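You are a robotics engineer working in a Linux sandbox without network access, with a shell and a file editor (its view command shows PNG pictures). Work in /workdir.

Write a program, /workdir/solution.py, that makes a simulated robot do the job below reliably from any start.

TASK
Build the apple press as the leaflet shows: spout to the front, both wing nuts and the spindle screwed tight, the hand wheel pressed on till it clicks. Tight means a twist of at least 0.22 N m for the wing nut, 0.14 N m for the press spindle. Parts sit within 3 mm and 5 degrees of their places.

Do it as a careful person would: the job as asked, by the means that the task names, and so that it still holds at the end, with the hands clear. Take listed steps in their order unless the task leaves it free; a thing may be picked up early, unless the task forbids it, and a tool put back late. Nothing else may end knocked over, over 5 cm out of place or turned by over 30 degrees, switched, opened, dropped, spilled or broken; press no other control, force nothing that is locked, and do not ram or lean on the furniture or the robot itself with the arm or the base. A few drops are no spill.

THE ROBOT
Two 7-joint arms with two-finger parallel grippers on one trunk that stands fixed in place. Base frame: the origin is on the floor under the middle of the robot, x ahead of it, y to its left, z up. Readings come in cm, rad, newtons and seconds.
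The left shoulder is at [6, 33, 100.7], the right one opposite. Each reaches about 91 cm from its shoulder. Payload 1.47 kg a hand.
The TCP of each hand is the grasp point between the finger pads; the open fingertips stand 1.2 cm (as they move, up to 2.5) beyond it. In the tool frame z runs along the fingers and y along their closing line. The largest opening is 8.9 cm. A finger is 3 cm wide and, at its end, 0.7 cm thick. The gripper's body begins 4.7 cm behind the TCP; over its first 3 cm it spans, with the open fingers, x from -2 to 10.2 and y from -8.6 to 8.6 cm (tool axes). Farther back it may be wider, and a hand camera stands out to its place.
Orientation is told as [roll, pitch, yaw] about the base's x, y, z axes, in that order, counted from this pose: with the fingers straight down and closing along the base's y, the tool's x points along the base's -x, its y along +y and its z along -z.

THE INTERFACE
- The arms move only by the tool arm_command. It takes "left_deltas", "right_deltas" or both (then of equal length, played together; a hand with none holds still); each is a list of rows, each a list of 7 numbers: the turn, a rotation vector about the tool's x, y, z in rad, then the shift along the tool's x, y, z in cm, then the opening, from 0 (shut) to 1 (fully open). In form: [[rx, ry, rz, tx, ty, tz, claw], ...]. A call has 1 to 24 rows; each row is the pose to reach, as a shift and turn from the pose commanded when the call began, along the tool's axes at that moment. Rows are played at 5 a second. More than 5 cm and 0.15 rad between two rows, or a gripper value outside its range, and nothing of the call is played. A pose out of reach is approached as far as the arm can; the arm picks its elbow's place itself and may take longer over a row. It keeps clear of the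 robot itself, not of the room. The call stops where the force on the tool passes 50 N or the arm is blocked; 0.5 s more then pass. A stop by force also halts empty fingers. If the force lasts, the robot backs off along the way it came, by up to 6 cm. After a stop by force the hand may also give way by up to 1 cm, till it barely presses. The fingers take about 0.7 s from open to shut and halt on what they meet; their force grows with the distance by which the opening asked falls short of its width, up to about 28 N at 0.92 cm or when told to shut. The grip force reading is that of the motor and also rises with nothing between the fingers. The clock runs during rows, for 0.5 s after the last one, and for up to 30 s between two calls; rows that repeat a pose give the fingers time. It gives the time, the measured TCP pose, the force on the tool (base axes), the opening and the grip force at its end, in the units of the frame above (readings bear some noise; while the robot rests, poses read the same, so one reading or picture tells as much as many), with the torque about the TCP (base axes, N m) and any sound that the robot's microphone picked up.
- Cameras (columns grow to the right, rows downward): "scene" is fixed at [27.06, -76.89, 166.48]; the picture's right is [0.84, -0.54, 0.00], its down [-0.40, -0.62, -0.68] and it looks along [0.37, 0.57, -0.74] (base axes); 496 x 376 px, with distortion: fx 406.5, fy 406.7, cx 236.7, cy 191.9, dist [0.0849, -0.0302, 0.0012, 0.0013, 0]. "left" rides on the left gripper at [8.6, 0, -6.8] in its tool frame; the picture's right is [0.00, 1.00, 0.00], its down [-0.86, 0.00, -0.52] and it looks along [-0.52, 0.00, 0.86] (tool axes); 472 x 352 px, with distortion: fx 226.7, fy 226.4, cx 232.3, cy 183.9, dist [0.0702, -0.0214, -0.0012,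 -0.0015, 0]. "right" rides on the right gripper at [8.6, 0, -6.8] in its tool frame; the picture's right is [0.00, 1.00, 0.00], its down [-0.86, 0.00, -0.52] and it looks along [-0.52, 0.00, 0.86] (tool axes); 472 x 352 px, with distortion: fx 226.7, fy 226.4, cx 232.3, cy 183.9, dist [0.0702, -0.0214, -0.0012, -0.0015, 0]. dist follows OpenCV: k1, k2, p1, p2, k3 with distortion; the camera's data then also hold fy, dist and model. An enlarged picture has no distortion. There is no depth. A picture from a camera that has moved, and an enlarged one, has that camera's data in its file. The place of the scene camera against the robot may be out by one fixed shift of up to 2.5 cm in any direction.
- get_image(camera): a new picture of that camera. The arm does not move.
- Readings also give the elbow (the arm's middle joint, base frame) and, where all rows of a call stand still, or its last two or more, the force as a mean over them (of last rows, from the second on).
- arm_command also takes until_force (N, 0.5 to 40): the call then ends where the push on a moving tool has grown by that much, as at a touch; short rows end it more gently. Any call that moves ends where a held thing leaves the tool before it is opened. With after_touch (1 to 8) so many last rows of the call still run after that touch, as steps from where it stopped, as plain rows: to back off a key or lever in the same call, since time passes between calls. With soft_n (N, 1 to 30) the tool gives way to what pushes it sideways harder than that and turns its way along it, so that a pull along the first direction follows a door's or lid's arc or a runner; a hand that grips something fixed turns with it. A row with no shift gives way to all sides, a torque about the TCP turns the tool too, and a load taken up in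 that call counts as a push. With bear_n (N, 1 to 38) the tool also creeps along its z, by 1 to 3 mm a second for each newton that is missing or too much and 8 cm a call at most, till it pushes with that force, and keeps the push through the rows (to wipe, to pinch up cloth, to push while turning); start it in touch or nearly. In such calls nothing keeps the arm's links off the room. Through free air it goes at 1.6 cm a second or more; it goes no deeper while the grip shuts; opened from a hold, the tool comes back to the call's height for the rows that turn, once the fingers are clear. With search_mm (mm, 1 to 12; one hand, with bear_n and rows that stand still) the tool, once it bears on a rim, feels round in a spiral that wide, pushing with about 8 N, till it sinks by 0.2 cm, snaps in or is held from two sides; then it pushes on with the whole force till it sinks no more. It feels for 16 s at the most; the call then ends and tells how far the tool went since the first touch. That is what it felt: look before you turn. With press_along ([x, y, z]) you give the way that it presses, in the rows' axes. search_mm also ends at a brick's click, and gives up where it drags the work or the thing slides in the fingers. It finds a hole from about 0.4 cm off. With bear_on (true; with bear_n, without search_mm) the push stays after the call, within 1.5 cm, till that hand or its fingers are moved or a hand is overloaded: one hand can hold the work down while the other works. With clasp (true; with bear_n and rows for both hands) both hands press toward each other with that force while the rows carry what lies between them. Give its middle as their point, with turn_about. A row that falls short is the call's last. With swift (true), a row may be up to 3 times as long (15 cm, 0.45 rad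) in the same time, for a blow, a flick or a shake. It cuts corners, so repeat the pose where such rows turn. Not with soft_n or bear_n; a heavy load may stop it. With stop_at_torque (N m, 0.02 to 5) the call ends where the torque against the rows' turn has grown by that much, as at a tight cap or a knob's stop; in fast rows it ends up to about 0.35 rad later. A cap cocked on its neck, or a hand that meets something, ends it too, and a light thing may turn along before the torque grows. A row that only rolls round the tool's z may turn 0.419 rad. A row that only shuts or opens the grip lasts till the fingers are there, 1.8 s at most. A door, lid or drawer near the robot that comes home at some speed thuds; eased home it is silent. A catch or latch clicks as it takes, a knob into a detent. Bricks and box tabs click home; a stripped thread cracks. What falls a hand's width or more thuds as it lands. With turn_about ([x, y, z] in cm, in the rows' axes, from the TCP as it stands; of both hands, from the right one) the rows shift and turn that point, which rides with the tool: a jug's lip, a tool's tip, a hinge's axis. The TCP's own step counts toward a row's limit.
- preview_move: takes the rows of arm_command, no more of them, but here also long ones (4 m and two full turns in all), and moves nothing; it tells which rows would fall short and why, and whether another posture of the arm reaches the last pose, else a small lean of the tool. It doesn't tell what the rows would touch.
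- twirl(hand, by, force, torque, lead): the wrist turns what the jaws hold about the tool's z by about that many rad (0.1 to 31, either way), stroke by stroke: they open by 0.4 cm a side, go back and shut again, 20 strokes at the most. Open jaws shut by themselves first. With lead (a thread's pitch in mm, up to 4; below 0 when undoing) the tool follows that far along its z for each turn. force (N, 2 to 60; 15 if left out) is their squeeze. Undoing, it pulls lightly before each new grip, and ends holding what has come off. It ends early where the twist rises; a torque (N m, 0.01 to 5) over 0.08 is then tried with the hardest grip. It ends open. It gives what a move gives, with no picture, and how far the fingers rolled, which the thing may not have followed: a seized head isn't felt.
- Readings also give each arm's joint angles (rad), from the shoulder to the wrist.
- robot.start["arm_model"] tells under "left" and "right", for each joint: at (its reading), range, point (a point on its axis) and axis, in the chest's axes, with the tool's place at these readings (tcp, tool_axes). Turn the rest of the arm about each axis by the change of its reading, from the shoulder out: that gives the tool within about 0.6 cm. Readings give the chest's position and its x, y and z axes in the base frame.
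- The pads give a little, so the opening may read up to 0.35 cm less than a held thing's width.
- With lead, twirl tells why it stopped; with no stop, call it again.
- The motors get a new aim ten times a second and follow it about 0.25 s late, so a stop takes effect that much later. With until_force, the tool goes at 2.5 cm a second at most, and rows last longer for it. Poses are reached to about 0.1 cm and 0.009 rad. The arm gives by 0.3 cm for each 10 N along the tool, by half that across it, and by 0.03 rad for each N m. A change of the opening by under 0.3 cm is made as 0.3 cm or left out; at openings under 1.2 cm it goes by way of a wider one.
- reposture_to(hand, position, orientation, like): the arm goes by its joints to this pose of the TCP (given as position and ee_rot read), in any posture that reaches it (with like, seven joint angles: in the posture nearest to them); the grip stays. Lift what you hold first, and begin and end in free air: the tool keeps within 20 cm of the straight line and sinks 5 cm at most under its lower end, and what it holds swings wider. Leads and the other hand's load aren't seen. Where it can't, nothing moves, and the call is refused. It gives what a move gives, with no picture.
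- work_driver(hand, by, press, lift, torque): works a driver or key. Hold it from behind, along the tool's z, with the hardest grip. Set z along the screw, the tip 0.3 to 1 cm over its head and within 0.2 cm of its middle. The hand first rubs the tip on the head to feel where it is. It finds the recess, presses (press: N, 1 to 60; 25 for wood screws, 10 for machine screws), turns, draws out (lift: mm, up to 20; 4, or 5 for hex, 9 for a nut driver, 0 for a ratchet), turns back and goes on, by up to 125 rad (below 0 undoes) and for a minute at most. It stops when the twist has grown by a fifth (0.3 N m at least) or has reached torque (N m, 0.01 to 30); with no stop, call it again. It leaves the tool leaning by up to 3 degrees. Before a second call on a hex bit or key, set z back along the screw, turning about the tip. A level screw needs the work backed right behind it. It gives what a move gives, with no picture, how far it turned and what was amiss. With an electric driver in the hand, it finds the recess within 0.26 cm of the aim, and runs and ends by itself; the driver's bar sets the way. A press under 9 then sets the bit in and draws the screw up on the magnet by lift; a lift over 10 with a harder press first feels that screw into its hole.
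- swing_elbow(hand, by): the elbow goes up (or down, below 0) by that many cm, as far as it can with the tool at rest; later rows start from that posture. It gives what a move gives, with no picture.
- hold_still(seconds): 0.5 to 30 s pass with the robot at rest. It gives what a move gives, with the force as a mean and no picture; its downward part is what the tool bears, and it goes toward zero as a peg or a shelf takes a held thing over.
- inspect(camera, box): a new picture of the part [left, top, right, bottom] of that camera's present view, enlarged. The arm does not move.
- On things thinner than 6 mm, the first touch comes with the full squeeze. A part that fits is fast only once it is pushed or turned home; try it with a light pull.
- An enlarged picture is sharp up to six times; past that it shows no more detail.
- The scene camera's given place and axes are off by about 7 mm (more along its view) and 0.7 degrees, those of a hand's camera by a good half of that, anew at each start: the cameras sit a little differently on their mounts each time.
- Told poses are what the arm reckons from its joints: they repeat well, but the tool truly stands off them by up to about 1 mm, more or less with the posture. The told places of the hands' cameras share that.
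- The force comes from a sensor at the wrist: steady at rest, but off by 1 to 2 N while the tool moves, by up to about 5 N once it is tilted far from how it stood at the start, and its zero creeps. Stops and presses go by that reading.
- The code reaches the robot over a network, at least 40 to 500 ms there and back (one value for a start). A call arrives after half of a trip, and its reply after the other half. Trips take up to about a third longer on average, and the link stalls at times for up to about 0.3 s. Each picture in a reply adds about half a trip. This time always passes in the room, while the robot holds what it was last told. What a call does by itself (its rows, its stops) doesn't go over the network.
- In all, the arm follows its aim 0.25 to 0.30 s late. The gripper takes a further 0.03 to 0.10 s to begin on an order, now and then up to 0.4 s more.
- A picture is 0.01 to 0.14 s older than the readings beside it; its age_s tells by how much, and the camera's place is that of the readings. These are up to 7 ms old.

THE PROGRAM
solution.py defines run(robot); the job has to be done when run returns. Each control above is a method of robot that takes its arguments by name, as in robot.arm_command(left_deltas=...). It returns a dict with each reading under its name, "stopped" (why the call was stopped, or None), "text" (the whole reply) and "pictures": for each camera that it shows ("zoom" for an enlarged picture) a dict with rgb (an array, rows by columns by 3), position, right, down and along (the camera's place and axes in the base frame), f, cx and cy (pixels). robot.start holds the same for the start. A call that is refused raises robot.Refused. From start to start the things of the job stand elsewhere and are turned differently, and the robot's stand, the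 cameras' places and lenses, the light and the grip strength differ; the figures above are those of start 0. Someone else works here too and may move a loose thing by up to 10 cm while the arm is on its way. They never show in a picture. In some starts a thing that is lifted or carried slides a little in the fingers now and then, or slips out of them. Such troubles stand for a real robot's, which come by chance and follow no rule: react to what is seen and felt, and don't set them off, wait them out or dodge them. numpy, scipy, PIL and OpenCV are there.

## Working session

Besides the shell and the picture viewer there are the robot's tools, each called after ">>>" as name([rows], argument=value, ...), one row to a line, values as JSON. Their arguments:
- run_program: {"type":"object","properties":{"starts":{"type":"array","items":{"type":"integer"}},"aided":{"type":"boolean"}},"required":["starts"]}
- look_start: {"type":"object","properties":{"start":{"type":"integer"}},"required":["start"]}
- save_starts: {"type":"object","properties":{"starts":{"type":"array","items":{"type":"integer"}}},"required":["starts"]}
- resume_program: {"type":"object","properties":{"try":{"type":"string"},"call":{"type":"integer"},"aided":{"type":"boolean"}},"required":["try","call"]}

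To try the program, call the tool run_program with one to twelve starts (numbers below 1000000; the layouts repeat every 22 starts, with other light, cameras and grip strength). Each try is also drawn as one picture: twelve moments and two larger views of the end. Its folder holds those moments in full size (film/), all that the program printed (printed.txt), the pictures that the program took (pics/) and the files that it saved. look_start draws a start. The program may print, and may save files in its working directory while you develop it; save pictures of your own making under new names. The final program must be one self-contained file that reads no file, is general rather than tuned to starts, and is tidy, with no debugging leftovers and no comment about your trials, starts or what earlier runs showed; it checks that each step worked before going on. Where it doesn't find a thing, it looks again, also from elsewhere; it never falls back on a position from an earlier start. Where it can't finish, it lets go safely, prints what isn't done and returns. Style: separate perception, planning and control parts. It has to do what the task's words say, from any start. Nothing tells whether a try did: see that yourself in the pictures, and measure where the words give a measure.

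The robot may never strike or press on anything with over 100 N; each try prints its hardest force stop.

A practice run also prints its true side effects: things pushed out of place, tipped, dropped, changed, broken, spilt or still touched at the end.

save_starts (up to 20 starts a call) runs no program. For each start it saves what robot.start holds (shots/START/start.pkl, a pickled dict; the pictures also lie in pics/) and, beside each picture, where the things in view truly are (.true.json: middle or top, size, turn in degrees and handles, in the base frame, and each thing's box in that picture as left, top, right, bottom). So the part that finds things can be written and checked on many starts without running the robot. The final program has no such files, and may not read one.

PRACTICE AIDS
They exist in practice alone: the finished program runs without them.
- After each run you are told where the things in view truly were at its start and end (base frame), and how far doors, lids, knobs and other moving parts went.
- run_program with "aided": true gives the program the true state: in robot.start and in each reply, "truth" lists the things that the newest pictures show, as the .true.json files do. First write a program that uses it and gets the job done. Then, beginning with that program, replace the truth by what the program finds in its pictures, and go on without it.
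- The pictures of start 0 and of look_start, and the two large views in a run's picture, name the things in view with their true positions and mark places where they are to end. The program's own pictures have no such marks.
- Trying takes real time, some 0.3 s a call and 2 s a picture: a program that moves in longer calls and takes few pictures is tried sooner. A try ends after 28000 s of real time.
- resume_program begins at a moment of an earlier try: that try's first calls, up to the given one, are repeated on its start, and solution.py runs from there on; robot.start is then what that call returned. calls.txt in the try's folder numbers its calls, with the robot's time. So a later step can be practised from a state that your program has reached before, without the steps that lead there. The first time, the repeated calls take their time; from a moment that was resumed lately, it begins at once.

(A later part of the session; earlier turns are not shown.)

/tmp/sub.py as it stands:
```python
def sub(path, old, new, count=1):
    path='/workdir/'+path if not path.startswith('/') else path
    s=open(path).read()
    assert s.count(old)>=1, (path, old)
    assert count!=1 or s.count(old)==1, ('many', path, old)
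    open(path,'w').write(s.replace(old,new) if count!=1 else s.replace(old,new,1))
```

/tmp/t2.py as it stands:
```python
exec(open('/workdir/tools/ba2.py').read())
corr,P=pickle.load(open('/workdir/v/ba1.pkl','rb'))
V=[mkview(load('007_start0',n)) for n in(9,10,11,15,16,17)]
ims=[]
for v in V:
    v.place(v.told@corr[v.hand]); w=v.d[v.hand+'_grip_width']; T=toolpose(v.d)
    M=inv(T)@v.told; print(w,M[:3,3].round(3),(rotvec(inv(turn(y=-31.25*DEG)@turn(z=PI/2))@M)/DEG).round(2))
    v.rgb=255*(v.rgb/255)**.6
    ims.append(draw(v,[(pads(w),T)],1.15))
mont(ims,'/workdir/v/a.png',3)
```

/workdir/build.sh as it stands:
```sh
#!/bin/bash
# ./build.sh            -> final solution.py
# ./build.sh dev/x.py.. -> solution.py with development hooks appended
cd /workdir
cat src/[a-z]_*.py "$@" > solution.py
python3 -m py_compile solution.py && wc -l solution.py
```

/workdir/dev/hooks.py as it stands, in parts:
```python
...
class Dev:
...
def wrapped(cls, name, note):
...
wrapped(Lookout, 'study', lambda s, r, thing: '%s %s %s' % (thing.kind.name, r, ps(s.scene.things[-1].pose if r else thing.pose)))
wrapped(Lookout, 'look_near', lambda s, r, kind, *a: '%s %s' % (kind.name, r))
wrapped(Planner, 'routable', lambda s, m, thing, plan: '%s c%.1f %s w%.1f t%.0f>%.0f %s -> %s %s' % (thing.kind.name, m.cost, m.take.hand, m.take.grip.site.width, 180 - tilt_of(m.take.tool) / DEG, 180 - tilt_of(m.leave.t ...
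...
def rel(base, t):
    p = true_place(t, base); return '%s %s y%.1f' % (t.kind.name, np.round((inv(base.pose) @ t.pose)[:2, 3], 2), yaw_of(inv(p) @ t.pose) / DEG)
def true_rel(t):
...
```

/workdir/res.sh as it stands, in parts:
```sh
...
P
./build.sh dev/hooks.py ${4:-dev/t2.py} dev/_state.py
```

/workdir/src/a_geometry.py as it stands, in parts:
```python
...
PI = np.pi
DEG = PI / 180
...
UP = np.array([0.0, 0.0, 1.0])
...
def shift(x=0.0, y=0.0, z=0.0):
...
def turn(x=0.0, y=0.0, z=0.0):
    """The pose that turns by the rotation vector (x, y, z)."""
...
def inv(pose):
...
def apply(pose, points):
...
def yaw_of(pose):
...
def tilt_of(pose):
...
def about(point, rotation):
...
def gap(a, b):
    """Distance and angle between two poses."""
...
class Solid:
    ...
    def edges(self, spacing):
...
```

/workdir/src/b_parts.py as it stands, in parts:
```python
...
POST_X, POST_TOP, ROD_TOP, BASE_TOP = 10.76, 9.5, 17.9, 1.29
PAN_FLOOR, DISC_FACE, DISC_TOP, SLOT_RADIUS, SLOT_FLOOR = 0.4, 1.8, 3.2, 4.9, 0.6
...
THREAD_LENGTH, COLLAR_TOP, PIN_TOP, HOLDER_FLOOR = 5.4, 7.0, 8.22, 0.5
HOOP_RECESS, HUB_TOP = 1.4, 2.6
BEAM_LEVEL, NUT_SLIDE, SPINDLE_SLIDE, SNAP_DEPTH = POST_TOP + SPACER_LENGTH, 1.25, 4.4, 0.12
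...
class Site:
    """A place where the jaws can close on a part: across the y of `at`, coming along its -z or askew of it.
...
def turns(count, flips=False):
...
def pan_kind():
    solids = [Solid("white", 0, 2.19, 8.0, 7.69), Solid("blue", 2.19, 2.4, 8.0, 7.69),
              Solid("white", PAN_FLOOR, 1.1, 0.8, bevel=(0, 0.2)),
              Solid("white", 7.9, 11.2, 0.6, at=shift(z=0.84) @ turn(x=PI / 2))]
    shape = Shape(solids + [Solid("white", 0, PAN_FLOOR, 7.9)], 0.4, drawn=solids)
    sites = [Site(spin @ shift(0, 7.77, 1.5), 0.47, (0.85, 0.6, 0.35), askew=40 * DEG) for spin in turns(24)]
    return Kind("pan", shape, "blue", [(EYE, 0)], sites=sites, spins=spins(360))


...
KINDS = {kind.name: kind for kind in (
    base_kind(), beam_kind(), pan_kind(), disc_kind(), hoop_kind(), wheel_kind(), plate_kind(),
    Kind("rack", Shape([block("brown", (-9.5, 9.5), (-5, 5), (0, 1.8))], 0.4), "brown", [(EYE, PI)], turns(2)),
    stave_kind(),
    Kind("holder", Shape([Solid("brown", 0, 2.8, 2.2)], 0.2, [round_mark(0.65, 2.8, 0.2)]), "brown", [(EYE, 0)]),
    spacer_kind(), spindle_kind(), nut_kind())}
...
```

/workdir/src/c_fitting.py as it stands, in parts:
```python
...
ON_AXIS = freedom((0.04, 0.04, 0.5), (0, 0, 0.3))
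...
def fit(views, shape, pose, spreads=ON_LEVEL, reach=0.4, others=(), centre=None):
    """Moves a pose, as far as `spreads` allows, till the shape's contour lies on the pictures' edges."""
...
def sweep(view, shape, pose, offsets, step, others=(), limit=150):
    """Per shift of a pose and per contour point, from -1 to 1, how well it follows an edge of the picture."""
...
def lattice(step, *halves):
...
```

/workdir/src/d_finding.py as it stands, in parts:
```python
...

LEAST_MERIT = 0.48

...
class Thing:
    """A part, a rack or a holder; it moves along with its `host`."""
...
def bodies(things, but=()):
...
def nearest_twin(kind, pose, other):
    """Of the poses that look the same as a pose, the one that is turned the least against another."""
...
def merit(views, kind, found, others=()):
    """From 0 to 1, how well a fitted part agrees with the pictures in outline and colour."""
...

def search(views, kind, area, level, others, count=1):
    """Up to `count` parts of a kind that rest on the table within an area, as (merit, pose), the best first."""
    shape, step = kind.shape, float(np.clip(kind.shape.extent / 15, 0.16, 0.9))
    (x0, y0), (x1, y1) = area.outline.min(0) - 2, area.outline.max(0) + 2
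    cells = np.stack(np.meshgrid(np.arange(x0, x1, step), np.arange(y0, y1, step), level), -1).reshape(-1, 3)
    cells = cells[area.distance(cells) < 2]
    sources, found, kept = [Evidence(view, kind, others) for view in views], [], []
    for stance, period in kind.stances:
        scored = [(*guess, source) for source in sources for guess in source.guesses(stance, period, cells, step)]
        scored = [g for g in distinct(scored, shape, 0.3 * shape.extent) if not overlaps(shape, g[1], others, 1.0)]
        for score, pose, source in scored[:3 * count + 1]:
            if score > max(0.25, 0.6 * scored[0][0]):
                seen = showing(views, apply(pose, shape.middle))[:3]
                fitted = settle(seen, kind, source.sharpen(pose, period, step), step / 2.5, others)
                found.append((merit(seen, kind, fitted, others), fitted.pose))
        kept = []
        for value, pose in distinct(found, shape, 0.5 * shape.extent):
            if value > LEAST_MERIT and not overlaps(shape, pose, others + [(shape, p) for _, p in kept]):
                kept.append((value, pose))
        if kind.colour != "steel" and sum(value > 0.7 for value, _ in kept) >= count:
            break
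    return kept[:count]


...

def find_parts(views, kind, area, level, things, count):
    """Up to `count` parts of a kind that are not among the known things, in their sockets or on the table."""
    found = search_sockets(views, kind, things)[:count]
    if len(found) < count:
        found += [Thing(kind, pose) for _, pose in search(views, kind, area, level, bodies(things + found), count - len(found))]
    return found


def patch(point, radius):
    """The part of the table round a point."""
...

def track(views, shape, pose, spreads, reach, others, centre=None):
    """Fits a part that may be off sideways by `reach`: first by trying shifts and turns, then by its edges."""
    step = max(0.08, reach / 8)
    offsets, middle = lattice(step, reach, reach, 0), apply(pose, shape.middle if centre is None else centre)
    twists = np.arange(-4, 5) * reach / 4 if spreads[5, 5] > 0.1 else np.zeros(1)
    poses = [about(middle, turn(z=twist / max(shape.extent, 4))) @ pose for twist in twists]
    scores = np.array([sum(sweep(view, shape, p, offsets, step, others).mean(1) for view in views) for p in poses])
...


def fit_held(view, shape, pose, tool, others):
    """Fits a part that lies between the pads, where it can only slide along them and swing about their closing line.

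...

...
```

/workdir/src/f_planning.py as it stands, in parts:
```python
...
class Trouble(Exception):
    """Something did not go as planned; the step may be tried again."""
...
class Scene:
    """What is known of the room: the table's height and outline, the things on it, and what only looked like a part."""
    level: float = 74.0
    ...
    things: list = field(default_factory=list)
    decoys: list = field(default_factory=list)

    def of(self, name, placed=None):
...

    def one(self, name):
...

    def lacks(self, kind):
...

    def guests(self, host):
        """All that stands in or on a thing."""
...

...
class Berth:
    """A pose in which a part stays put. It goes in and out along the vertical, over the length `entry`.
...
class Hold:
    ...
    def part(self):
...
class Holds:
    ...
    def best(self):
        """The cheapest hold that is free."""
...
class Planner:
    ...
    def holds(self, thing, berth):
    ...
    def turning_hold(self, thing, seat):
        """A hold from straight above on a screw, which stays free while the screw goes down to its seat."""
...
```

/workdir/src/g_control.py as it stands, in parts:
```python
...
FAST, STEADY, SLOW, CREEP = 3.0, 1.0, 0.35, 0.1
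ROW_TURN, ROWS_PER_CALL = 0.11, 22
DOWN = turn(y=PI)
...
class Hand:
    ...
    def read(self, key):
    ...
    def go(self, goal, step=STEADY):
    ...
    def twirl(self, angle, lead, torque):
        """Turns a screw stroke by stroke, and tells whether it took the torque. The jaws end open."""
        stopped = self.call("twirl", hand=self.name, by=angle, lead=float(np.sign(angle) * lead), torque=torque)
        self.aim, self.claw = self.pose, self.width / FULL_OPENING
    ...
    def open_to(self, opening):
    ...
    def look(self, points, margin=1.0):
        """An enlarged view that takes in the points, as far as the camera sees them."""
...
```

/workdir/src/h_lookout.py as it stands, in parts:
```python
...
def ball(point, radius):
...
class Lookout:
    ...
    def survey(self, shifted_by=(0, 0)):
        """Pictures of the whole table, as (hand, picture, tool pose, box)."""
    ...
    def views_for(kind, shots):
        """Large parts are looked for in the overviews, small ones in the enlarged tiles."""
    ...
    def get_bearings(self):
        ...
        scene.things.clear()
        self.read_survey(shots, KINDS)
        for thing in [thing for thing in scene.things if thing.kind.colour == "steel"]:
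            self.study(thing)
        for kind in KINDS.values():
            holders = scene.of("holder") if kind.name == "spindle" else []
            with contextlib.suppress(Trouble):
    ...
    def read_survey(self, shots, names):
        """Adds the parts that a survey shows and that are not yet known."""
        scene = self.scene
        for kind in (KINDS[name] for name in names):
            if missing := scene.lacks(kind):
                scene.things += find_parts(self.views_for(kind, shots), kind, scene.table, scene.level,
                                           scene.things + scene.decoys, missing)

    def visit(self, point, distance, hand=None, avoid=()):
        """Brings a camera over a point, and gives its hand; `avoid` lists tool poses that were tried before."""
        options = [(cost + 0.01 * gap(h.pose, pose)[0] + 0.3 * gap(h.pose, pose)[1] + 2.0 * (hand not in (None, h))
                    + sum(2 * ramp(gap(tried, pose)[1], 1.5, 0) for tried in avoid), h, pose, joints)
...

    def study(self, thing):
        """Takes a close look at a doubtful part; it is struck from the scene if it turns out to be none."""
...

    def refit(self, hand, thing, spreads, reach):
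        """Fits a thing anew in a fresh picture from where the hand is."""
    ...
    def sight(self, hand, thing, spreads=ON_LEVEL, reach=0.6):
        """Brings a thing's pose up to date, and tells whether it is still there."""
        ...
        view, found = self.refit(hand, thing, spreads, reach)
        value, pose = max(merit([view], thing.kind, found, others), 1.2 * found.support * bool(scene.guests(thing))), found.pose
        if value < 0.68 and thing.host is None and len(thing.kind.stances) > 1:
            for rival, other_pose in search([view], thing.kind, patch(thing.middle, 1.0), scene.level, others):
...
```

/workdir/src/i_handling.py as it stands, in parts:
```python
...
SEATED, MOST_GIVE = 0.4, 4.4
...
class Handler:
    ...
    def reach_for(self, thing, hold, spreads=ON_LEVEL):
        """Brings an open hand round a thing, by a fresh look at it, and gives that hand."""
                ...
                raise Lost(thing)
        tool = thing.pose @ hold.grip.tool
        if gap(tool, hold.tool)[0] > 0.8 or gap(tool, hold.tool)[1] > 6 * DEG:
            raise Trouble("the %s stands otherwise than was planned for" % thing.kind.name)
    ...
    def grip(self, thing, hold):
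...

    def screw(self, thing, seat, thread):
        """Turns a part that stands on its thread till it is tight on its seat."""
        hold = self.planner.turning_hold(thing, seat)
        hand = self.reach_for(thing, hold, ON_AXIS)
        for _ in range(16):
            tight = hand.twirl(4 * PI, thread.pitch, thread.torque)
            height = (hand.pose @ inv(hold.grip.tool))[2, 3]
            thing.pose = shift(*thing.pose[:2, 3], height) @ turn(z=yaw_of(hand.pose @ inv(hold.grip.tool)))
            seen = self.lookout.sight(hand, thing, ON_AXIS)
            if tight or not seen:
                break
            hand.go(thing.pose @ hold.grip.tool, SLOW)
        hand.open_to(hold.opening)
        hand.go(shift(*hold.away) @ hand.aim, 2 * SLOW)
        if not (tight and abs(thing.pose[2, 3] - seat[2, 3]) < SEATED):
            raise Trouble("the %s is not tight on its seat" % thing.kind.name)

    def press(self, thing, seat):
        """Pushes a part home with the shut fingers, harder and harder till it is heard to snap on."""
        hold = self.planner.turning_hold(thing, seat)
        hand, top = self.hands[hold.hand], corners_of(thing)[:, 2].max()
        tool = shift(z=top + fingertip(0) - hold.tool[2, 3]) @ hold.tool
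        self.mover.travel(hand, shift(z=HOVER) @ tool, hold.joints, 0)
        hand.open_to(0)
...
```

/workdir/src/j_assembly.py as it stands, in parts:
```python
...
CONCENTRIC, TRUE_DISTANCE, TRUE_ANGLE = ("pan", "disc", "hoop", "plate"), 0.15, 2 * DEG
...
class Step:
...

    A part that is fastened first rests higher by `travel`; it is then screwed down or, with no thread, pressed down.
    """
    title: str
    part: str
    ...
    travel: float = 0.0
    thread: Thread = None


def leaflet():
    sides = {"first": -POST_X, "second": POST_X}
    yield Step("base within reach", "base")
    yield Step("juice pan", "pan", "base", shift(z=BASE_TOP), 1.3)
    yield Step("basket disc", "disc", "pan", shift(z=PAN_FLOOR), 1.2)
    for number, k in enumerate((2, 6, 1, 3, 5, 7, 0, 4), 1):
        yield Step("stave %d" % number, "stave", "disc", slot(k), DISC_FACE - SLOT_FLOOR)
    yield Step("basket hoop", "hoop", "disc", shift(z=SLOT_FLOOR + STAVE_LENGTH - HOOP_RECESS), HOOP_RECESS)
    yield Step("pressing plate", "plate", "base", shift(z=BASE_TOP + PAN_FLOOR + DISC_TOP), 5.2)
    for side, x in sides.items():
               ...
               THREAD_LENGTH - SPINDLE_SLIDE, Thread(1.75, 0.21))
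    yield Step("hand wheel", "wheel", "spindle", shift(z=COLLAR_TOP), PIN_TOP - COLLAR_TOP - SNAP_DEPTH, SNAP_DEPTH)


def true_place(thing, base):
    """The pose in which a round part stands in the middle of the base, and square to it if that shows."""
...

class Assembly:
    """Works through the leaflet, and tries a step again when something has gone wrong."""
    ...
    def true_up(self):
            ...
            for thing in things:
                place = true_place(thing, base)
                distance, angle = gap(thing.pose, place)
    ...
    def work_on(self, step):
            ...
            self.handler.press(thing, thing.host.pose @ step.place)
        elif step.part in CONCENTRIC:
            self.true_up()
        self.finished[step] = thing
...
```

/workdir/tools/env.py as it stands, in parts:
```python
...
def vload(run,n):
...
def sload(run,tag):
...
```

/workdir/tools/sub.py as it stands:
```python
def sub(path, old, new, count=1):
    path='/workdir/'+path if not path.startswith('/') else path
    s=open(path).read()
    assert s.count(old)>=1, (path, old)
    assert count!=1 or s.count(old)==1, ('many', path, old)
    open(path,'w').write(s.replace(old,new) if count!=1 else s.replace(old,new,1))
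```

View /workdir/tmp/a.png

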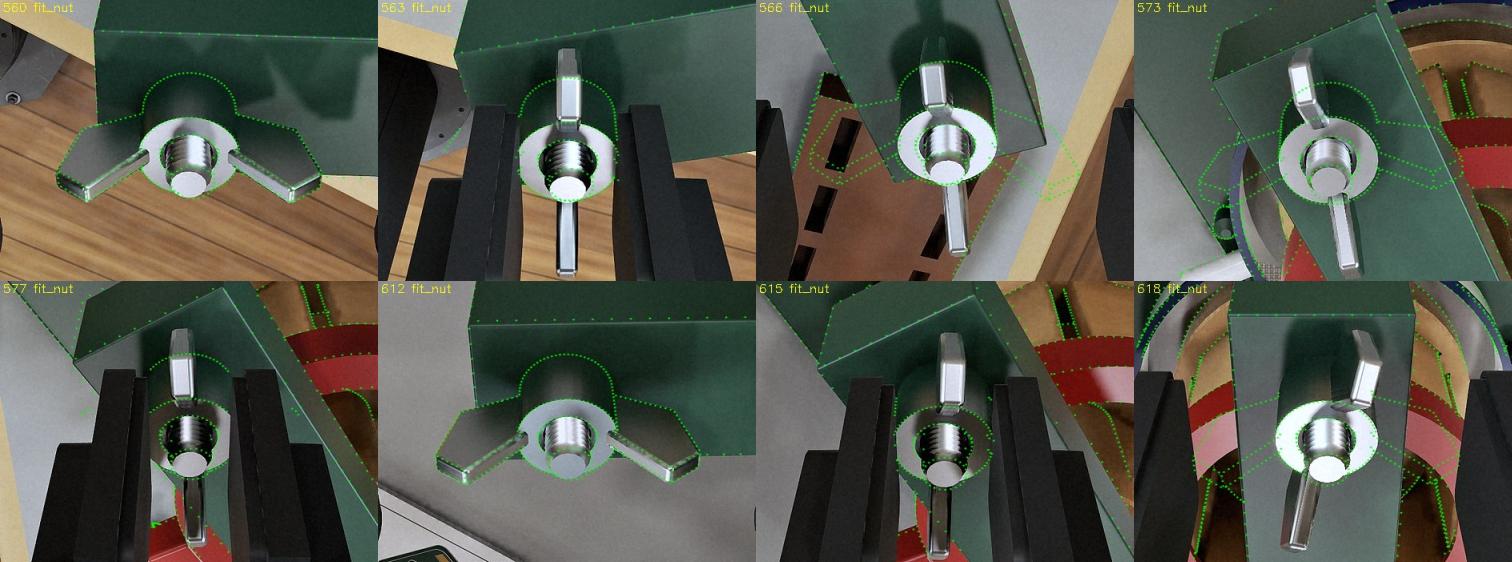

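```bash
cd /workdir && python3 - <<'EOF'
exec(open('tools/sub.py').read())
s=open('src/d_finding.py').read()
a=s.index('def track('); b=s.index('def fit_held(')
s=s[:a]+'''def track(views, shape, pose, spreads, reach, others):
    """Fits a part that may be off by `reach`: first by trying shifts and turns, then by its edges.

    A part that stands on a thread may have turned by any angle.
    """
    step, twists = max(0.08, reach / 8), lattice(0.25, float(spreads[5, 5] > 0.1))
    offsets, most = lattice(step, reach, reach, 0), reach / max(shape.extent, 4)
    if spreads is ON_AXIS:
        offsets, twists, most = lattice(step, reach / 3, reach / 3, reach / 2), lattice(0.05, 1), PI / 2
    poses = [about(apply(pose, shape.middle), turn(z=twist * most)) @ pose for twist in twists[:, 0]]
    scores = np.array([sum(sweep(view, shape, p, offsets, step, others).mean(1) for view in views) for p in poses])
    scores -= 0.05 * len(views) * np.hypot(twists, np.linalg.norm(offsets, axis=1) / reach)
    k, j = np.unravel_index(np.argmax(scores), scores.shape)
    return max((fit(views, shape, start, spreads, 0.2, others) for start in (pose, shift(*offsets[j]) @ poses[k])),
               key=lambda found: found.support)


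'''+s[b:]
open('src/d_finding.py','w').write(s)
sub('src/d_finding.py','LEAST_MERIT = 0.48','LEAST_MERIT, FAINT_MERIT = 0.48, 0.38')
sub('src/d_finding.py','def search(views, kind, area, level, others, count=1):','def search(views, kind, area, level, others, count=1, least=LEAST_MERIT):')
sub('src/d_finding.py','if value > LEAST_MERIT and not overlaps','if value > least and not overlaps')
sub('src/d_finding.py','def find_parts(views, kind, area, level, things, count):','def find_parts(views, kind, area, level, things, count, least=LEAST_MERIT):')
sub('src/d_finding.py','''        found += [Thing(kind, pose) for _, pose in search(views, kind, area, level, bodies(things + found), count - len(found))]''',
'''        lying = search(views, kind, area, level, bodies(things + found), count - len(found), least)
        found += [Thing(kind, pose) for _, pose in lying]''')

sub('src/f_planning.py','''the table's height and outline, the things on it, and what only looked like a part."""''','''the table's height and outline, and the things on it."""''')
sub('src/f_planning.py','''    decoys: list = field(default_factory=list)
''','')

sub('src/h_lookout.py','''        self.read_survey(shots, KINDS)
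        for thing in [thing for thing in scene.things if thing.kind.colour == "steel"]:
            self.study(thing)
        for kind in KINDS.values():
''','''        self.read_survey(shots, [name for name, kind in KINDS.items() if kind.colour != "steel"])
        for kind in KINDS.values():
            self.comb(shots, kind)
        for kind in KINDS.values():
''')
sub('src/h_lookout.py','''        """Adds the parts that a survey shows and that are not yet known."""
        scene = self.scene
        for kind in (KINDS[name] for name in names):
            if missing := scene.lacks(kind):
                scene.things += find_parts(self.views_for(kind, shots), kind, scene.table, scene.level,
                                           scene.things + scene.decoys, missing)
''','''        """Adds the parts that a survey shows plainly."""
        scene = self.scene
        for kind in (KINDS[name] for name in names):
            scene.things += find_parts(self.views_for(kind, shots), kind, scene.table, scene.level, scene.things, kind.count)

    def comb(self, shots, kind):
        """Looks closely at the likeliest places that a survey shows for the missing parts of a kind."""
        scene, decoys = self.scene, []
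        while (missing := scene.lacks(kind)) and len(decoys) < 3:
            suspects = find_parts(self.views_for(kind, shots), kind, scene.table, scene.level, scene.things + decoys,
                                  missing, FAINT_MERIT)
            decoys += [suspect for suspect in suspects if not self.study(suspect)]
            if not suspects:
                return
''')
s=open('src/h_lookout.py').read()
a=s.index('    def study('); b=s.index('    def refit(')
s=s[:a]+'''    def study(self, suspect):
        """Adds to the scene the part that a close look, from one side or two, shows where one is suspected."""
        scene, kind, point, tried = self.scene, suspect.kind, suspect.middle, []
        with contextlib.suppress(Trouble):
            for _ in range(2):
                hand = self.visit(point, 28, avoid=tried)
                tried.append(hand.pose)
                view = hand.look(ball(point, kind.shape.extent + 2))
                if found := find_parts([view], kind, patch(point, 1.5), scene.level, scene.things, 1):
                    scene.things += found
                    return True
        return False

    def look_near(self, kind, point, radius, tried):
        """Looks for one part of a kind round a point, from a side that was not yet tried."""
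        scene = self.scene
        hand = self.visit(point, 38, avoid=tried)
        tried.append(hand.pose)
        view = hand.look(ball(point, radius + kind.shape.extent))
        for suspect in find_parts([view], kind, patch(point, radius), scene.level, scene.things, 1, FAINT_MERIT):
            self.study(suspect)

    def find(self, kind, near=None):
        """Finds the missing parts of a kind: first near a point, then all over the table."""
        scene, tried = self.scene, []
        for shifted_by in ((4, 8), (-3, -8), (0, 0)):
            for _ in range(2):
                if near is not None and scene.lacks(kind):
                    self.look_near(kind, near * (1, 1, 0) + scene.level * UP, 12, tried)
            if scene.lacks(kind):
                self.comb(self.survey(shifted_by), kind)
        if scene.lacks(kind):
            raise Trouble("a %s is missing" % kind.name)

'''+s[b:]
open('src/h_lookout.py','w').write(s)
sub('src/h_lookout.py','''        value, pose = max(merit([view], thing.kind, found, others), 1.2 * found.support * bool(scene.guests(thing))), found.pose
''','''        by_outline = 1.2 * found.support if scene.guests(thing) else found.support - 0.22
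        value, pose = max(merit([view], thing.kind, found, others), by_outline), found.pose
''')
sub('src/h_lookout.py','def visit(self, point, distance, hand=None, avoid=()):','def visit(self, point, distance, avoid=()):')
sub('src/h_lookout.py',' + 2.0 * (hand not in (None, h))','')

sub('src/g_control.py','''lead=float(np.sign(angle) * lead), torque=torque)''','''lead=lead, torque=torque, force=HARDEST_GRIP)''')
sub('src/g_control.py','''ROW_TURN, ROWS_PER_CALL = 0.11, 22''','''ROW_TURN, ROWS_PER_CALL, HARDEST_GRIP = 0.11, 22, 28.0''')
s=open('src/i_handling.py').read()
a=s.index('    def screw('); b=s.index('    def press(')
s=s[:a]+'''    def screw(self, thing, seat, thread):
        """Turns a part that stands on its thread till it is tight on its seat.

        A twist counts only if the part is then seen to have kept up with the jaws.
        """
        hold = self.planner.turning_hold(thing, seat)
        hand = self.reach_for(thing, hold, ON_AXIS)
        for _ in range(16):
            tight = hand.twirl(4 * PI, thread.pitch, thread.torque)
            hand.open_to(hold.opening)
            gripped = hand.pose @ inv(hold.grip.tool)
            thing.pose = shift(*thing.pose[:2, 3], gripped[2, 3]) @ turn(z=yaw_of(gripped))
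            seen = self.lookout.sight(hand, thing, ON_AXIS)
            thing.pose = nearest_twin(thing.kind, thing.pose, gripped)
            kept_up = seen and gap(thing.pose, gripped)[1] < 40 * DEG
            if tight or not kept_up:
                break
            hand.go(thing.pose @ hold.grip.tool, SLOW)
        hand.go(shift(*hold.away) @ hand.aim, 2 * SLOW)
        if not (tight and kept_up and abs(thing.pose[2, 3] - seat[2, 3]) < SEATED):
            raise Trouble("the %s is not tight on its seat" % thing.kind.name)

'''+s[b:]
open('src/i_handling.py','w').write(s)
sub('src/i_handling.py','''        tool = thing.pose @ hold.grip.tool
        if gap(tool, hold.tool)[0]''','''        thing.pose = nearest_twin(thing.kind, thing.pose, hold.part)
        tool = thing.pose @ hold.grip.tool
        if gap(tool, hold.tool)[0]''')
EOF
grep -n "visit(" src/*.py; python3 tools/trace.py 031_start7 | cut -c1-200 | head -30
cat > tmp/n.py <<'EOF'
exec(open('tools/env.py').read())
for run,ns in (('031_start4',(554,560,566,571,573,618,646,650,656)),):
  for n in ns:
    v=vload(run,n); name='nut' if n<630 else 'spindle'
    t=min([t for t in v.things if t.kind.name==name],key=lambda t:np.linalg.norm(t.middle-v.d['tool'][:3,3]))
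    p=t.pose@shift(z=-0.3) if name=='spindle' else t.pose
    t0=time.time(); f=track([v],t.kind.shape,p,ON_AXIS,0.6,bodies(v.things,[t]))
    print(n,name,'%.2f'%f.support,f.count,(f.pose-p)[:3,3],'%.1f'%(yaw_of(inv(p)@f.pose)/DEG),'merit %.2f'%merit([v],t.kind,f,bodies(v.things,[t])),'%.1fs'%(time.time()-t0))
EOF
python3 tmp/n.py
```

```text
src/h_lookout.py:112:    def visit(self, point, distance, avoid=()):
src/h_lookout.py:129:                hand = self.visit(point, 28, avoid=tried)
src/h_lookout.py:140:        hand = self.visit(point, 38, avoid=tried)
src/h_lookout.py:181:            hand = self.visit(thing.middle, 24 + thing.kind.shape.extent, avoid=tried)
src/h_lookout.py:190:        view, found = self.refit(self.visit(base.pose[:3, 3] + 4 * UP, 36), base, ON_LEVEL, 0.8)
0166 pan 0.09 0.12 y0.0
0184 pan -0.03 0.05 y0.0
0202 disc 0.06 0.19 y-1.0
0227 pan 0.03 0.14 y-1.0; disc 0.08 0.29 y-2.0
0246 pan -0.00 0.14 y0.0; disc 0.08 0.29 y-1.0
0286 pan 0.03 0.24 y0.0
0375 pan 0.05 0.34 y0.0; disc 0.11 0.38 y0.0
0398 hoop 0.23 0.45 y-1.0
0410 hoop 0.11 0.38 y0.0
0420 hoop 0.03 0.10 y-1.0
0441 hoop -0.03 -0.10 y-1.0; plate 0.10 -0.03 y0.0
0506 beam 0.12 0.07 y0.0
0530 hoop 0.10 -0.03 y-1.0
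0539 hoop 0.03 0.10 y-1.0; plate 0.12 0.07 y0.0
0542 hoop 0.06 0.19 y-1.0
0615 hoop 0.08 0.29 y-1.0
554 nut 0.92 278.0 [ 0.011 -0.012 -0.199] 0.3 merit 0.80 0.2s
560 nut 0.85 262.0 [-0.006  0.02  -0.104] -0.1 merit 0.73 0.2s
566 nut 0.85 294.0 [ 0.001 -0.074 -0.305] -83.6 merit 0.76 0.2s
571 nut 0.85 300.0 [-0.06   0.159 -0.16 ] -83.8 merit 0.83 0.3s
573 nut 0.87 296.0 [ 0.07  -0.164 -0.267] -77.1 merit 0.84 0.3s
618 nut 0.85 278.0 [ 0.    -0.078  0.017] 72.1 merit 0.80 0.2s
646 spindle 0.89 145.0 [-0.001  0.009  0.054] 3.6 merit 0.66 0.2s
650 spindle 0.91 138.0 [ 0.001 -0.021 -0.028] -30.7 merit 0.81 0.3s
656 spindle 0.90 139.0 [-0.    -0.002 -0.136] -1.1 merit 0.82 0.3s
```

```bash
cd /workdir && python3 - <<'EOF'
exec(open('tools/sub.py').read())
sub('src/b_parts.py','''askew=40 * DEG) for spin in turns(24)]
''','''askew=40 * DEG) for spin in turns(24)]
    sites += [Site(shift(0, -10.8, 0.84) @ turn(z=PI / 2), 1.2, (0.5,), 30.0, 40 * DEG, (0,))]
''')
sub('src/j_assembly.py','''it is then screwed down or, with no thread, pressed down.
''','''it is then screwed down or, with no thread, pressed down.
    With `centring`, the step ends with a check that the round parts stand in the middle of the base.
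''')
sub('src/j_assembly.py','''    thread: Thread = None

''','''    thread: Thread = None
    centring: bool = False

''')
sub('src/j_assembly.py','shift(z=BASE_TOP), 1.3)','shift(z=BASE_TOP), 1.3, centring=True)')
sub('src/j_assembly.py','shift(z=PAN_FLOOR), 1.2)','shift(z=PAN_FLOOR), 1.2, centring=True)')
sub('src/j_assembly.py','DISC_FACE - SLOT_FLOOR)','DISC_FACE - SLOT_FLOOR, centring=number == 8)')
sub('src/j_assembly.py','- HOOP_RECESS), HOOP_RECESS)','- HOOP_RECESS), HOOP_RECESS, centring=True)')
sub('src/j_assembly.py','+ DISC_TOP), 5.2)','+ DISC_TOP), 5.2, centring=True)')
sub('src/j_assembly.py','''PIN_TOP - COLLAR_TOP - SNAP_DEPTH, SNAP_DEPTH)''','''PIN_TOP - COLLAR_TOP - SNAP_DEPTH, SNAP_DEPTH,
               centring=True)''')
sub('src/j_assembly.py','''        elif step.part in CONCENTRIC:
''','''        if step.centring:
''')
s=open('src/j_assembly.py').read()
a=s.index('def true_place('); b=s.index('class Assembly')
s=s[:a]+'''def true_place(thing, scene):
    """The pose in which a round part stands in the middle of the base, and square to it if that shows.

    Once the staves are in, the disc can only be moved with the pan, so the two share what they are apart.
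    """
    base = scene.one("base")
    middle = base.pose[:2, 3]
    if thing.kind.name == "pan" and scene.of("stave", True):
        middle = middle + (thing.pose - scene.one("disc").pose)[:2, 3] / 2
    return shift(*middle, thing.pose[2, 3]) @ turn(z=yaw_of(base.pose if thing.kind.spins else thing.pose))


'''+s[b:]
s=s.replace('place = true_place(thing, base)','place = true_place(thing, self.scene)')
open('src/j_assembly.py','w').write(s)
sub('dev/hooks.py','p = true_place(t, base);','p = true_place(t, Dev.scene);')
sub('dev/hooks.py',"wrapped(Lookout, 'look_near', lambda s, r, kind, *a: '%s %s' % (kind.name, r))","wrapped(Lookout, 'look_near', lambda s, r, kind, *a: '%s lacks %d' % (kind.name, s.scene.lacks(kind)))")
EOF
cat > tmp/p.py <<'EOF'
exec(open('tools/env.py').read())
for run in ('029_start0','029_start3','031_start4','031_start5','031_start7'):
  for tag in ('stave_8','hand_wheel'):
    pl,sc=sload(run,tag); o=[]
    for name in CONCENTRIC:
        for t in sc.of(name,True):
            h=pl.holds(t,Berth(t.pose)).best()
            o.append('%s:%s'%(name,h and '%s w%.1f t%.0f'%(h.hand[0],h.grip.site.width,180-tilt_of(h.tool)/DEG)))
    print(run,tag,o)
EOF
python3 tmp/p.py; cat res.sh; cat runs/031_start7/log.txt | grep -n "SNAPSHOT stave_[78]\|seek\|compare" | cut -c1-220
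```

```text
029_start0 stave_8 ['pan:r w1.2 t8', 'disc:None']
029_start0 hand_wheel ['pan:None', 'disc:None', 'hoop:l w1.6 t8', 'plate:None']
029_start3 stave_8 ['pan:r w1.2 t0', 'disc:None']
029_start3 hand_wheel ['pan:l w1.2 t8', 'disc:None', 'hoop:l w1.6 t7', 'plate:None']
031_start4 stave_8 ['pan:r w1.2 t0', 'disc:None']
031_start4 hand_wheel ['pan:r w1.2 t8', 'disc:None', 'hoop:r w1.6 t8', 'plate:None']
031_start5 stave_8 ['pan:r w1.2 t0', 'disc:None']
031_start5 hand_wheel ['pan:l w1.2 t8', 'disc:None', 'hoop:l w1.6 t8', 'plate:None']
031_start7 stave_8 ['pan:r w1.2 t0', 'disc:None']
031_start7 hand_wheel ['pan:l w1.2 t38', 'disc:None', 'hoop:l w1.6 t15', 'plate:None']
#!/bin/bash
# ./res.sh RUN TAG [LAST] [main]  -> solution.py that goes on from a snapshot; prints the call number
cd /workdir
python3 - "$@" <<'P' > dev/_state.py
import sys,pickle,zlib,base64
run,tag=sys.argv[1:3]; last=sys.argv[3] if len(sys.argv)>3 else None
st=pickle.load(open(f'runs/{run}/state_{tag}.pkl','rb'))
print('STATE = %r\nFIRST, LAST = %r, %r'%(base64.b64encode(zlib.compress(pickle.dumps(st))).decode(),tag,last))
print('resume',run,'call',st['calls'],file=sys.stderr)
P
./build.sh dev/hooks.py ${4:-dev/t2.py} dev/_state.py
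86:[172] compare pan [0.09 0.13] y-0.1 true [0.09 0.12]
92:[184] compare pan [0.01 0.04] y-0.0 true [-0.03  0.05]
108:[205] compare pan [0.   0.04] y-0.1 true [-0.03  0.05]; disc [0.03 0.12] y-0.5 true [0.06 0.19]
122:[223] seek [ 64.33 -10.72  76.35] y15.2 t0.4[0.  0.7 0.2] [-0.07  0.02 -0.03]
203:[345] SNAPSHOT stave_7
217:[371] seek [ 61.24 -16.12  76.34] y104.6 t0.3[-0.2  0.3 -0.1] [-0.04  0.    0.  ]
220:[375] SNAPSHOT stave_8
236:[400] compare pan [0.02 0.28] y0.0 true [0.05 0.34]; disc [0.11 0.41] y-0.6 true [0.11 0.38]; hoop [0.16 0.4 ] y-1.2 true [0.23 0.45]
242:[410] compare pan [0.01 0.29] y0.1 true [0.05 0.34]; disc [0.08 0.29] y-0.1 true [0.11 0.38]; hoop [0.05 0.39] y0.3 true [0.11 0.38]
248:[420] compare pan [0.02 0.29] y0.1 true [0.05 0.34]; disc [0.09 0.3 ] y-0.3 true [0.11 0.38]; hoop [-0.01  0.12] y-0.4 true [0.03 0.1 ]
265:[443] compare pan [0.03 0.3 ] y-0.0 true [0.05 0.34]; disc [0.1  0.32] y0.2 true [0.11 0.38]; hoop [ 0.01 -0.13] y0.2 true [-0.03 -0.1 ]; plate [ 0.05 -0.05] y-0.0 true [ 0.1  -0.03]
321:[526] seek [63.02 -5.09 90.64] y-74.8 t1.3[ 0.1 -0.5  0.9] [ 0.1  -0.02 -0.03]
347:[566] seek [ 68.85 -25.98  90.61] y-74.5 t0.8[ 0.1 -0.7  1.4] [-0.04 -0.02 -0.01]
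```

```bash
cd /workdir && ./res.sh 031_start7 stave_8 pressing_plate && sed -i 's/^FIRST, LAST/FIRST, LAST/' dev/_state.py; ./res.sh 031_start7 stave_7 pressing_plate
```

```text
2775 solution.py
2775 solution.py
resume 031_start7 call 375
resume 031_start7 call 345
```

>>> resume_program(try="031_start7", call=345, aided=true)

```text
start 7: the program ran to its end; ended at 2020 s after 634 calls; force stops 0; side effects: none; picture: runs/032_start7/film.png
truly, at the start (base frame, cm): apple press base middle [70.8, -16.1, 82.9], turned -86.0 degrees; juice pan middle [74.1, 10.5, 75.2], turned -90.0 degrees; basket disc middle [78.2, -39.4, 75.6], turned -94.0 degrees; basket stave middle [53.8, 21.2, 78.3], turned -90.0 degrees; basket stave middle [53.8, 16.6, 78.3], turned -90.0 degrees; basket stave middle [53.9, 12.0, 78.3], turned -90.0 degrees; basket stave middle [53.9, 7.4, 78.3], turned -90.0 degrees; basket stave middle [60.2, 21.2, 78.3], turned -90.0 degrees; basket stave middle [60.2, 16.6, 78.3], turned -90.0 degrees; basket stave middle [60.3, 12.0, 78.3], turned -90.0 degrees; basket stave middle [60.3, 7.4, 78.3], turned -90.0 degrees; basket hoop middle [85.6, -59.6, 74.8], turned -145.0 degrees; pressing plate middle [73.7, 26.3, 77.1], turned -55.0 degrees; cross beam middle [54.2, -11.7, 75.6], turned -82.0 degrees; brass spacer middle [85.6, -22.7, 76.0], turned 58.0 degrees; brass spacer middle [54.3, -27.6, 76.0], turned 97.0 degrees
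truly, at the end (base frame, cm): apple press base middle [65.8, -15.4, 82.9], turned -74.0 degrees; juice pan middle [64.3, -15.9, 76.5], turned -75.0 degrees; basket disc middle [65.9, -15.5, 77.3], turned -75.0 degrees; basket stave middle [70.1, -18.0, 80.0], turned -120.0 degrees; basket stave middle [68.3, -11.3, 80.0], turned 149.0 degrees; basket stave middle [61.7, -13.0, 80.0], turned -120.0 degrees; basket stave middle [63.4, -19.8, 80.0], turned 150.0 degrees; basket stave middle [61.1, -16.8, 80.0], turned -75.0 degrees; basket stave middle [70.6, -14.3, 80.0], turned 105.0 degrees; basket stave middle [67.2, -20.3, 80.0], turned -165.0 degrees; basket stave middle [64.6, -10.8, 80.0], turned -164.0 degrees; basket hoop middle [65.9, -15.5, 83.2], turned -74.0 degrees; pressing plate middle [65.8, -15.5, 82.0], turned -99.0 degrees; cross beam middle [64.0, 36.0, 75.6], turned 0.0 degrees; brass spacer middle [85.6, -22.7, 76.0], turned 58.0 degrees; brass spacer middle [54.3, -27.6, 76.0], turned 97.0 degrees
stave 8: the disc did not take the stave
pressing plate: the hoop stands otherwise than was planned for
pressing plate: the hoop is not where it was
pressing plate: a hoop is missing
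pressing plate: the hoop is not where it was
pressing plate: a hoop is missing
pressing plate: the hoop is not where it was
pressing plate: a hoop is missing
pressing plate: the hoop is not where it was
pressing plate: a hoop is missing
undone ['pressing plate'] cpu 61
```

```bash
cd /workdir; grep -v "travel\|^\[[0-9]*\] arm_command" runs/032_start7/log.txt | cut -c1-230 | head -75
```

```text
[345] ===== stave 8 cpu 1
[345] routable stave c2.6 left w0.8 t15>15 [60.27 21.25 74.6 ] y-89.7 t0.0 -> [ 61.44 -16.68  76.28] y104.7 t0.0 disc
[352] refit stave sup 0.99 n105 [-0.024 -0.07   0.   ] [-0.   -0.   -0.06] err [ 0.04 -0.02  0.05] yaw 0.3 (true tilt 0)
[357] grasp stave sup 0.93 n80 tool-frame [0.019 0.016 0.001] [-0.08  0.05 -0.03] w 0.8 err [ 0.04 -0.02  0.03] yaw 0.3 (true tilt 0)
[365] grasp stave sup 0.77 n62 tool-frame [-0.115  0.002  0.435] [-0.01 -0.   -0.04] w 0.8 err [-0.04  0.16 -0.  ] yaw -0.2 (true tilt 2)
[366] refit disc sup 0.75 n206 [-0.02   0.1    0.007] [ 0.   -0.    0.01] err [ 0.06  0.07 -0.01] yaw -0.3 (true tilt 0)
[369] lower stave proud 1.16 [0.052 0.012 1.161] [-0.02  0.11  0.05] [-0.2  0.3  0.4] [-0.08 -0.02  0.01] err [-0.02  0.13 -0.  ] yaw -0.2 (true tilt 2)
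[370] seek [ 61.4  -16.71  77.33] y103.3 t1.3[ 2.6 -0.5  6.7] [-0.28 -0.23  0.04]
[372] grasp stave sup 0.74 n79 tool-frame [-0.024  0.002 -0.001] [ 0.02 -0.03 -0.26] w 0.8 err [-0.06  0.22 -0.09] yaw 0.3 (true tilt 3)
[373] refit disc sup 0.73 n240 [-0.205 -0.048  0.   ] [ 0.   -0.   -0.54] err [ 0.05  0.02 -0.01] yaw 0.2 (true tilt 0)
[376] lower stave proud 1.05 [-0.119  0.048  1.045] [0.15 0.49 0.37] [0.4 0.2 0.3] [-0.04  0.04  0.  ] err [ 0.01  0.16 -0.12] yaw 0.6 (true tilt 3)
[377] seek [ 61.04 -16.36  76.77] y105.0 t0.5[-0.4  0.3 -0.4] [-0.05  0.04  0.01]
[378] TROUBLE Lost('the disc did not take the stave') ['fit_part:2513', 'bring:2339', 'carry:2333', 'put:2324']
[389] study stave True [68.8   3.79 74.  ] y164.7 t0.0
[389] look_near stave lacks 0
[391] refit base sup 0.61 n698 [-0.112  0.003  0.   ] [0.  0.  0.3] err [ 0.11 -0.05  0.05] yaw -0.2 (true tilt 0)
[393] refit disc sup 0.55 n248 [ 0.068 -0.137  0.   ] [0.   0.   0.49] err [ 0.01 -0.02 -0.01] yaw -0.0 (true tilt 0)
[393] ===== stave 8 cpu 10
[393] routable stave c1.9 right w0.8 t8>8 [68.8   3.79 74.  ] y-15.3 t0.0 -> [ 61.17 -16.78  76.29] y105.0 t0.0 disc
[401] refit stave sup 0.97 n124 [ 0.038 -0.049  0.   ] [0.   0.   0.23] err [ 0.04 -0.06  0.05] yaw -0.1 (true tilt 0)
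[406] grasp stave sup 0.93 n81 tool-frame [-0.005  0.008 -0.   ] [-0.05 -0.02  0.06] w 0.8 err [ 0.15 -0.01 -0.  ] yaw -0.1 (true tilt 0)
[413] grasp stave sup 0.89 n70 tool-frame [0.006 0.001 0.   ] [-0.01  0.   -0.14] w 0.8 err [ 0.05 -0.05  0.02] yaw 0.2 (true tilt 0)
[414] refit disc sup 0.77 n218 [ 0.02  -0.09  -0.001] [-0.    0.   -0.03] err [ 0.03 -0.11 -0.01] yaw -0.1 (true tilt 0)
[416] lower stave proud 0.02 [ 0.006 -0.018  0.019] [-0.08  0.02  0.31] [-0.1 -0.2  0.7] [0.01 0.   0.  ] err [ 0.1  -0.08 -0.04] yaw 0.2 (true tilt 0)
[419] refit stave sup 0.80 n89 [ 0.025 -0.009  0.   ] [-0.    0.    0.02] err [ 0.12 -0.08  0.04] yaw -0.0 (true tilt 0)
[419] fit_part misfit [ 0.025 -0.009 -0.   ] [-0.    0.    0.02]
[421] refit base sup 0.71 n688 [-0.047 -0.003  0.   ] [ 0.    0.   -0.02] err [ 0.07 -0.06  0.05] yaw -0.2 (true tilt 0)
[421] compare pan [0.1  0.01] y-1.0 true [0.1  0.02]; disc [0.11 0.01] y-2.1 true [0.12 0.07]
[421] SNAPSHOT stave_8
[421] ===== basket hoop cpu 16
[421] routable hoop c4.7 right w1.6 t22>23 [ 85.8  -59.66  74.  ] y35.5 t0.0 -> [ 65.95 -15.55  82.39] y103.7 t0.0 disc
[427] refit hoop sup 0.83 n222 [-0.189 -0.022  0.   ] [-0.   -0.   -0.06] err [ 0.02 -0.08  0.01] yaw 0.4 (true tilt 0)
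[432] grasp hoop sup 0.95 n203 tool-frame [ 0.008 -0.001 -0.046] [-0.    0.37 -0.01] w 1.6 err [-0.02 -0.12  0.01] yaw 0.5 (true tilt 0)
[436] grasp hoop sup 0.92 n203 tool-frame [-0.004 -0.002 -0.009] [-0.    0.06 -0.02] w 1.6 err [ 0.07 -0.07  0.09] yaw 0.6 (true tilt 0)
[437] refit disc sup 0.55 n200 [ 0.003 -0.031  0.001] [-0.    0.    0.07] err [ 0.05 -0.08 -0.01] yaw -1.2 (true tilt 0)
[439] lower hoop proud 0.07 [ 0.059 -0.024  0.068] [ 0.1  -0.48 -0.26] [ 0.6 -0.3  0.7] [0.05 0.05 0.03] err [ 0.11 -0.11  0.07] yaw -0.5 (true tilt 0)
[442] refit hoop sup 0.78 n213 [-0.007  0.025  0.   ] [-0.    0.   -0.01] err [ 0.05 -0.06 -0.  ] yaw -0.2 (true tilt 0)
[442] fit_part misfit [-0.007  0.025 -0.   ] [-0.    0.   -0.01]
[444] refit base sup 0.63 n677 [0.076 0.021 0.   ] [0.   0.   0.06] err [ 0.19 -0.03  0.05] yaw -0.1 (true tilt 0)
[444] compare pan [0.1  0.02] y-1.0 true [0.1  0.02]; disc [0.11 0.01] y-0.5 true [0.12 0.07]; hoop [0.11 0.06] y-2.2 true [0.12 0.07]
[446] refit hoop sup 0.84 n127 [-0.05  -0.062  0.   ] [-0.    0.    0.07] err [ 0.05 -0.11 -0.  ] yaw -0.3 (true tilt 0)
[452] nudge hoop right w1.6
[454] refit base sup 0.65 n677 [ 0.085 -0.03   0.   ] [ 0.    0.   -0.06] err [ 0.2  -0.08  0.05] yaw -0.2 (true tilt 0)
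[454] compare pan [0.1  0.02] y-1.0 true [0.1  0.02]; disc [0.08 0.01] y-0.6 true [0.12 0.07]; hoop [ 0.01 -0.02] y1.4 true [0.12 0.07]
[454] SNAPSHOT basket_hoop
[454] ===== pressing plate cpu 25
[454] routable plate c1.3 left w3.2 t22>22 [73.75 26.38 74.  ] y-179.9 t0.0 -> [ 65.91 -15.45  78.89] y135.8 t0.0 base
[460] refit plate sup 0.91 n307 [-0.044 -0.043  0.   ] [ 0.    0.   -0.05] err [ 0.01  0.03 -0.  ] yaw 55.1 (true tilt 0)
[465] grasp plate sup 0.83 n242 tool-frame [0.014 0.002 0.001] [-0.    0.11 -0.01] w 3.13 err [-0.01  0.03  0.  ] yaw 55.1 (true tilt 0)
[469] grasp plate sup 0.88 n242 tool-frame [ 0.012 -0.001  0.   ] [-0.    0.08 -0.01] w 3.13 err [-0.01  0.01 -0.04] yaw 54.9 (true tilt 0)
[470] refit base sup 0.72 n431 [-0.043  0.041  0.016] [ 0.    0.   -0.05] err [ 0.07 -0.01  0.06] yaw -0.2 (true tilt 0)
[473] lower plate proud -0.01 [-0.018 -0.03  -0.005] [-0.11 -0.17  0.09] [-0.6  0.3  0.4] [-0.03 -0.03  0.01] err [ 0.04  0.06 -0.  ] yaw 54.9 (true tilt 0)
[476] refit plate sup 0.81 n300 [-0.037 -0.032  0.   ] [ 0.   -0.   -0.02] err [0.03 0.06 0.  ] yaw 24.7 (true tilt 0)
[476] fit_part misfit [-0.037 -0.032  0.   ] [ 0.   -0.   -0.02]
[480] refit base sup 0.71 n682 [0.048 0.015 0.   ] [0.   0.   0.02] err [0.12 0.   0.06] yaw -0.2 (true tilt 0)
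[480] compare pan [0.1  0.02] y-1.1 true [0.1  0.02]; disc [ 0.03 -0.01] y-0.1 true [0.12 0.07]; hoop [0.04 0.17] y3.7 true [0.12 0.07]; plate [ 0.01 -0.04] y-0.0 true [ 0.1  -0.03]
[486] refit hoop sup 0.29 n169 [0.598 0.007 0.   ] [-0.    0.    1.85] err [0.75 0.1  0.01] yaw 5.3 (true tilt 0)
[486] TROUBLE Trouble('the hoop stands otherwise than was planned for') ['g:2721', 'nudge:2347', 'grip:2258', 'reach_for:2244']
[486] ===== pressing plate cpu 30
[488] refit base sup 0.67 n683 [ 0.056 -0.029  0.   ] [0.   0.   0.08] err [ 0.13 -0.04  0.06] yaw -0.1 (true tilt 0)
[488] compare pan [0.1  0.02] y-1.0 true [0.1  0.02]; disc [ 0.03 -0.02] y0.0 true [0.12 0.07]; hoop [0.19 0.74] y10.9 true [0.12 0.07]; plate [ 0.01 -0.01] y-0.0 true [ 0.1  -0.03]
[490] refit hoop sup 0.10 n144 [ 0.467 -0.331  0.   ] [-0.    0.    0.13] err [ 1.21 -0.23  0.01] yaw 10.8 (true tilt 0)
[490] sight NOT SEEN hoop
[490] TROUBLE Lost('the hoop is not where it was') ['g:2721', 'nudge:2347', 'grip:2258', 'reach_for:2240']
[492] refit base sup 0.65 n693 [0.121 0.005 0.   ] [0.   0.   0.06] err [ 0.19 -0.01  0.06] yaw -0.2 (true tilt 0)
[494] refit hoop sup 0.20 n322 [ 0.392 -0.027  0.   ] [-0.    0.   -1.49] err [1.25 0.08 0.01] yaw 9.3 (true tilt 0)
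[494] sight NOT SEEN hoop
[496] refit hoop sup 0.18 n322 [ 0.4   -0.076  0.   ] [-0.    0.   -0.22] err [1.26 0.04 0.01] yaw 10.5 (true tilt 0)
[496] sight NOT SEEN hoop
[498] look_near hoop lacks 1
[500] look_near hoop lacks 1
[529] look_near hoop lacks 1
[531] look_near hoop lacks 1
[567] look_near hoop lacks 1
[570] look_near hoop lacks 1
```

```bash
cd /workdir && R=runs/032_start7; python3 tools/mont.py tmp/a.png 3 1.05 $R/o0444_compare* $R/o0454_compare* $R/o0480_compare* $R/o0486* $R/o0488_compare* $R/o0494*
```

```text
(no output)
```

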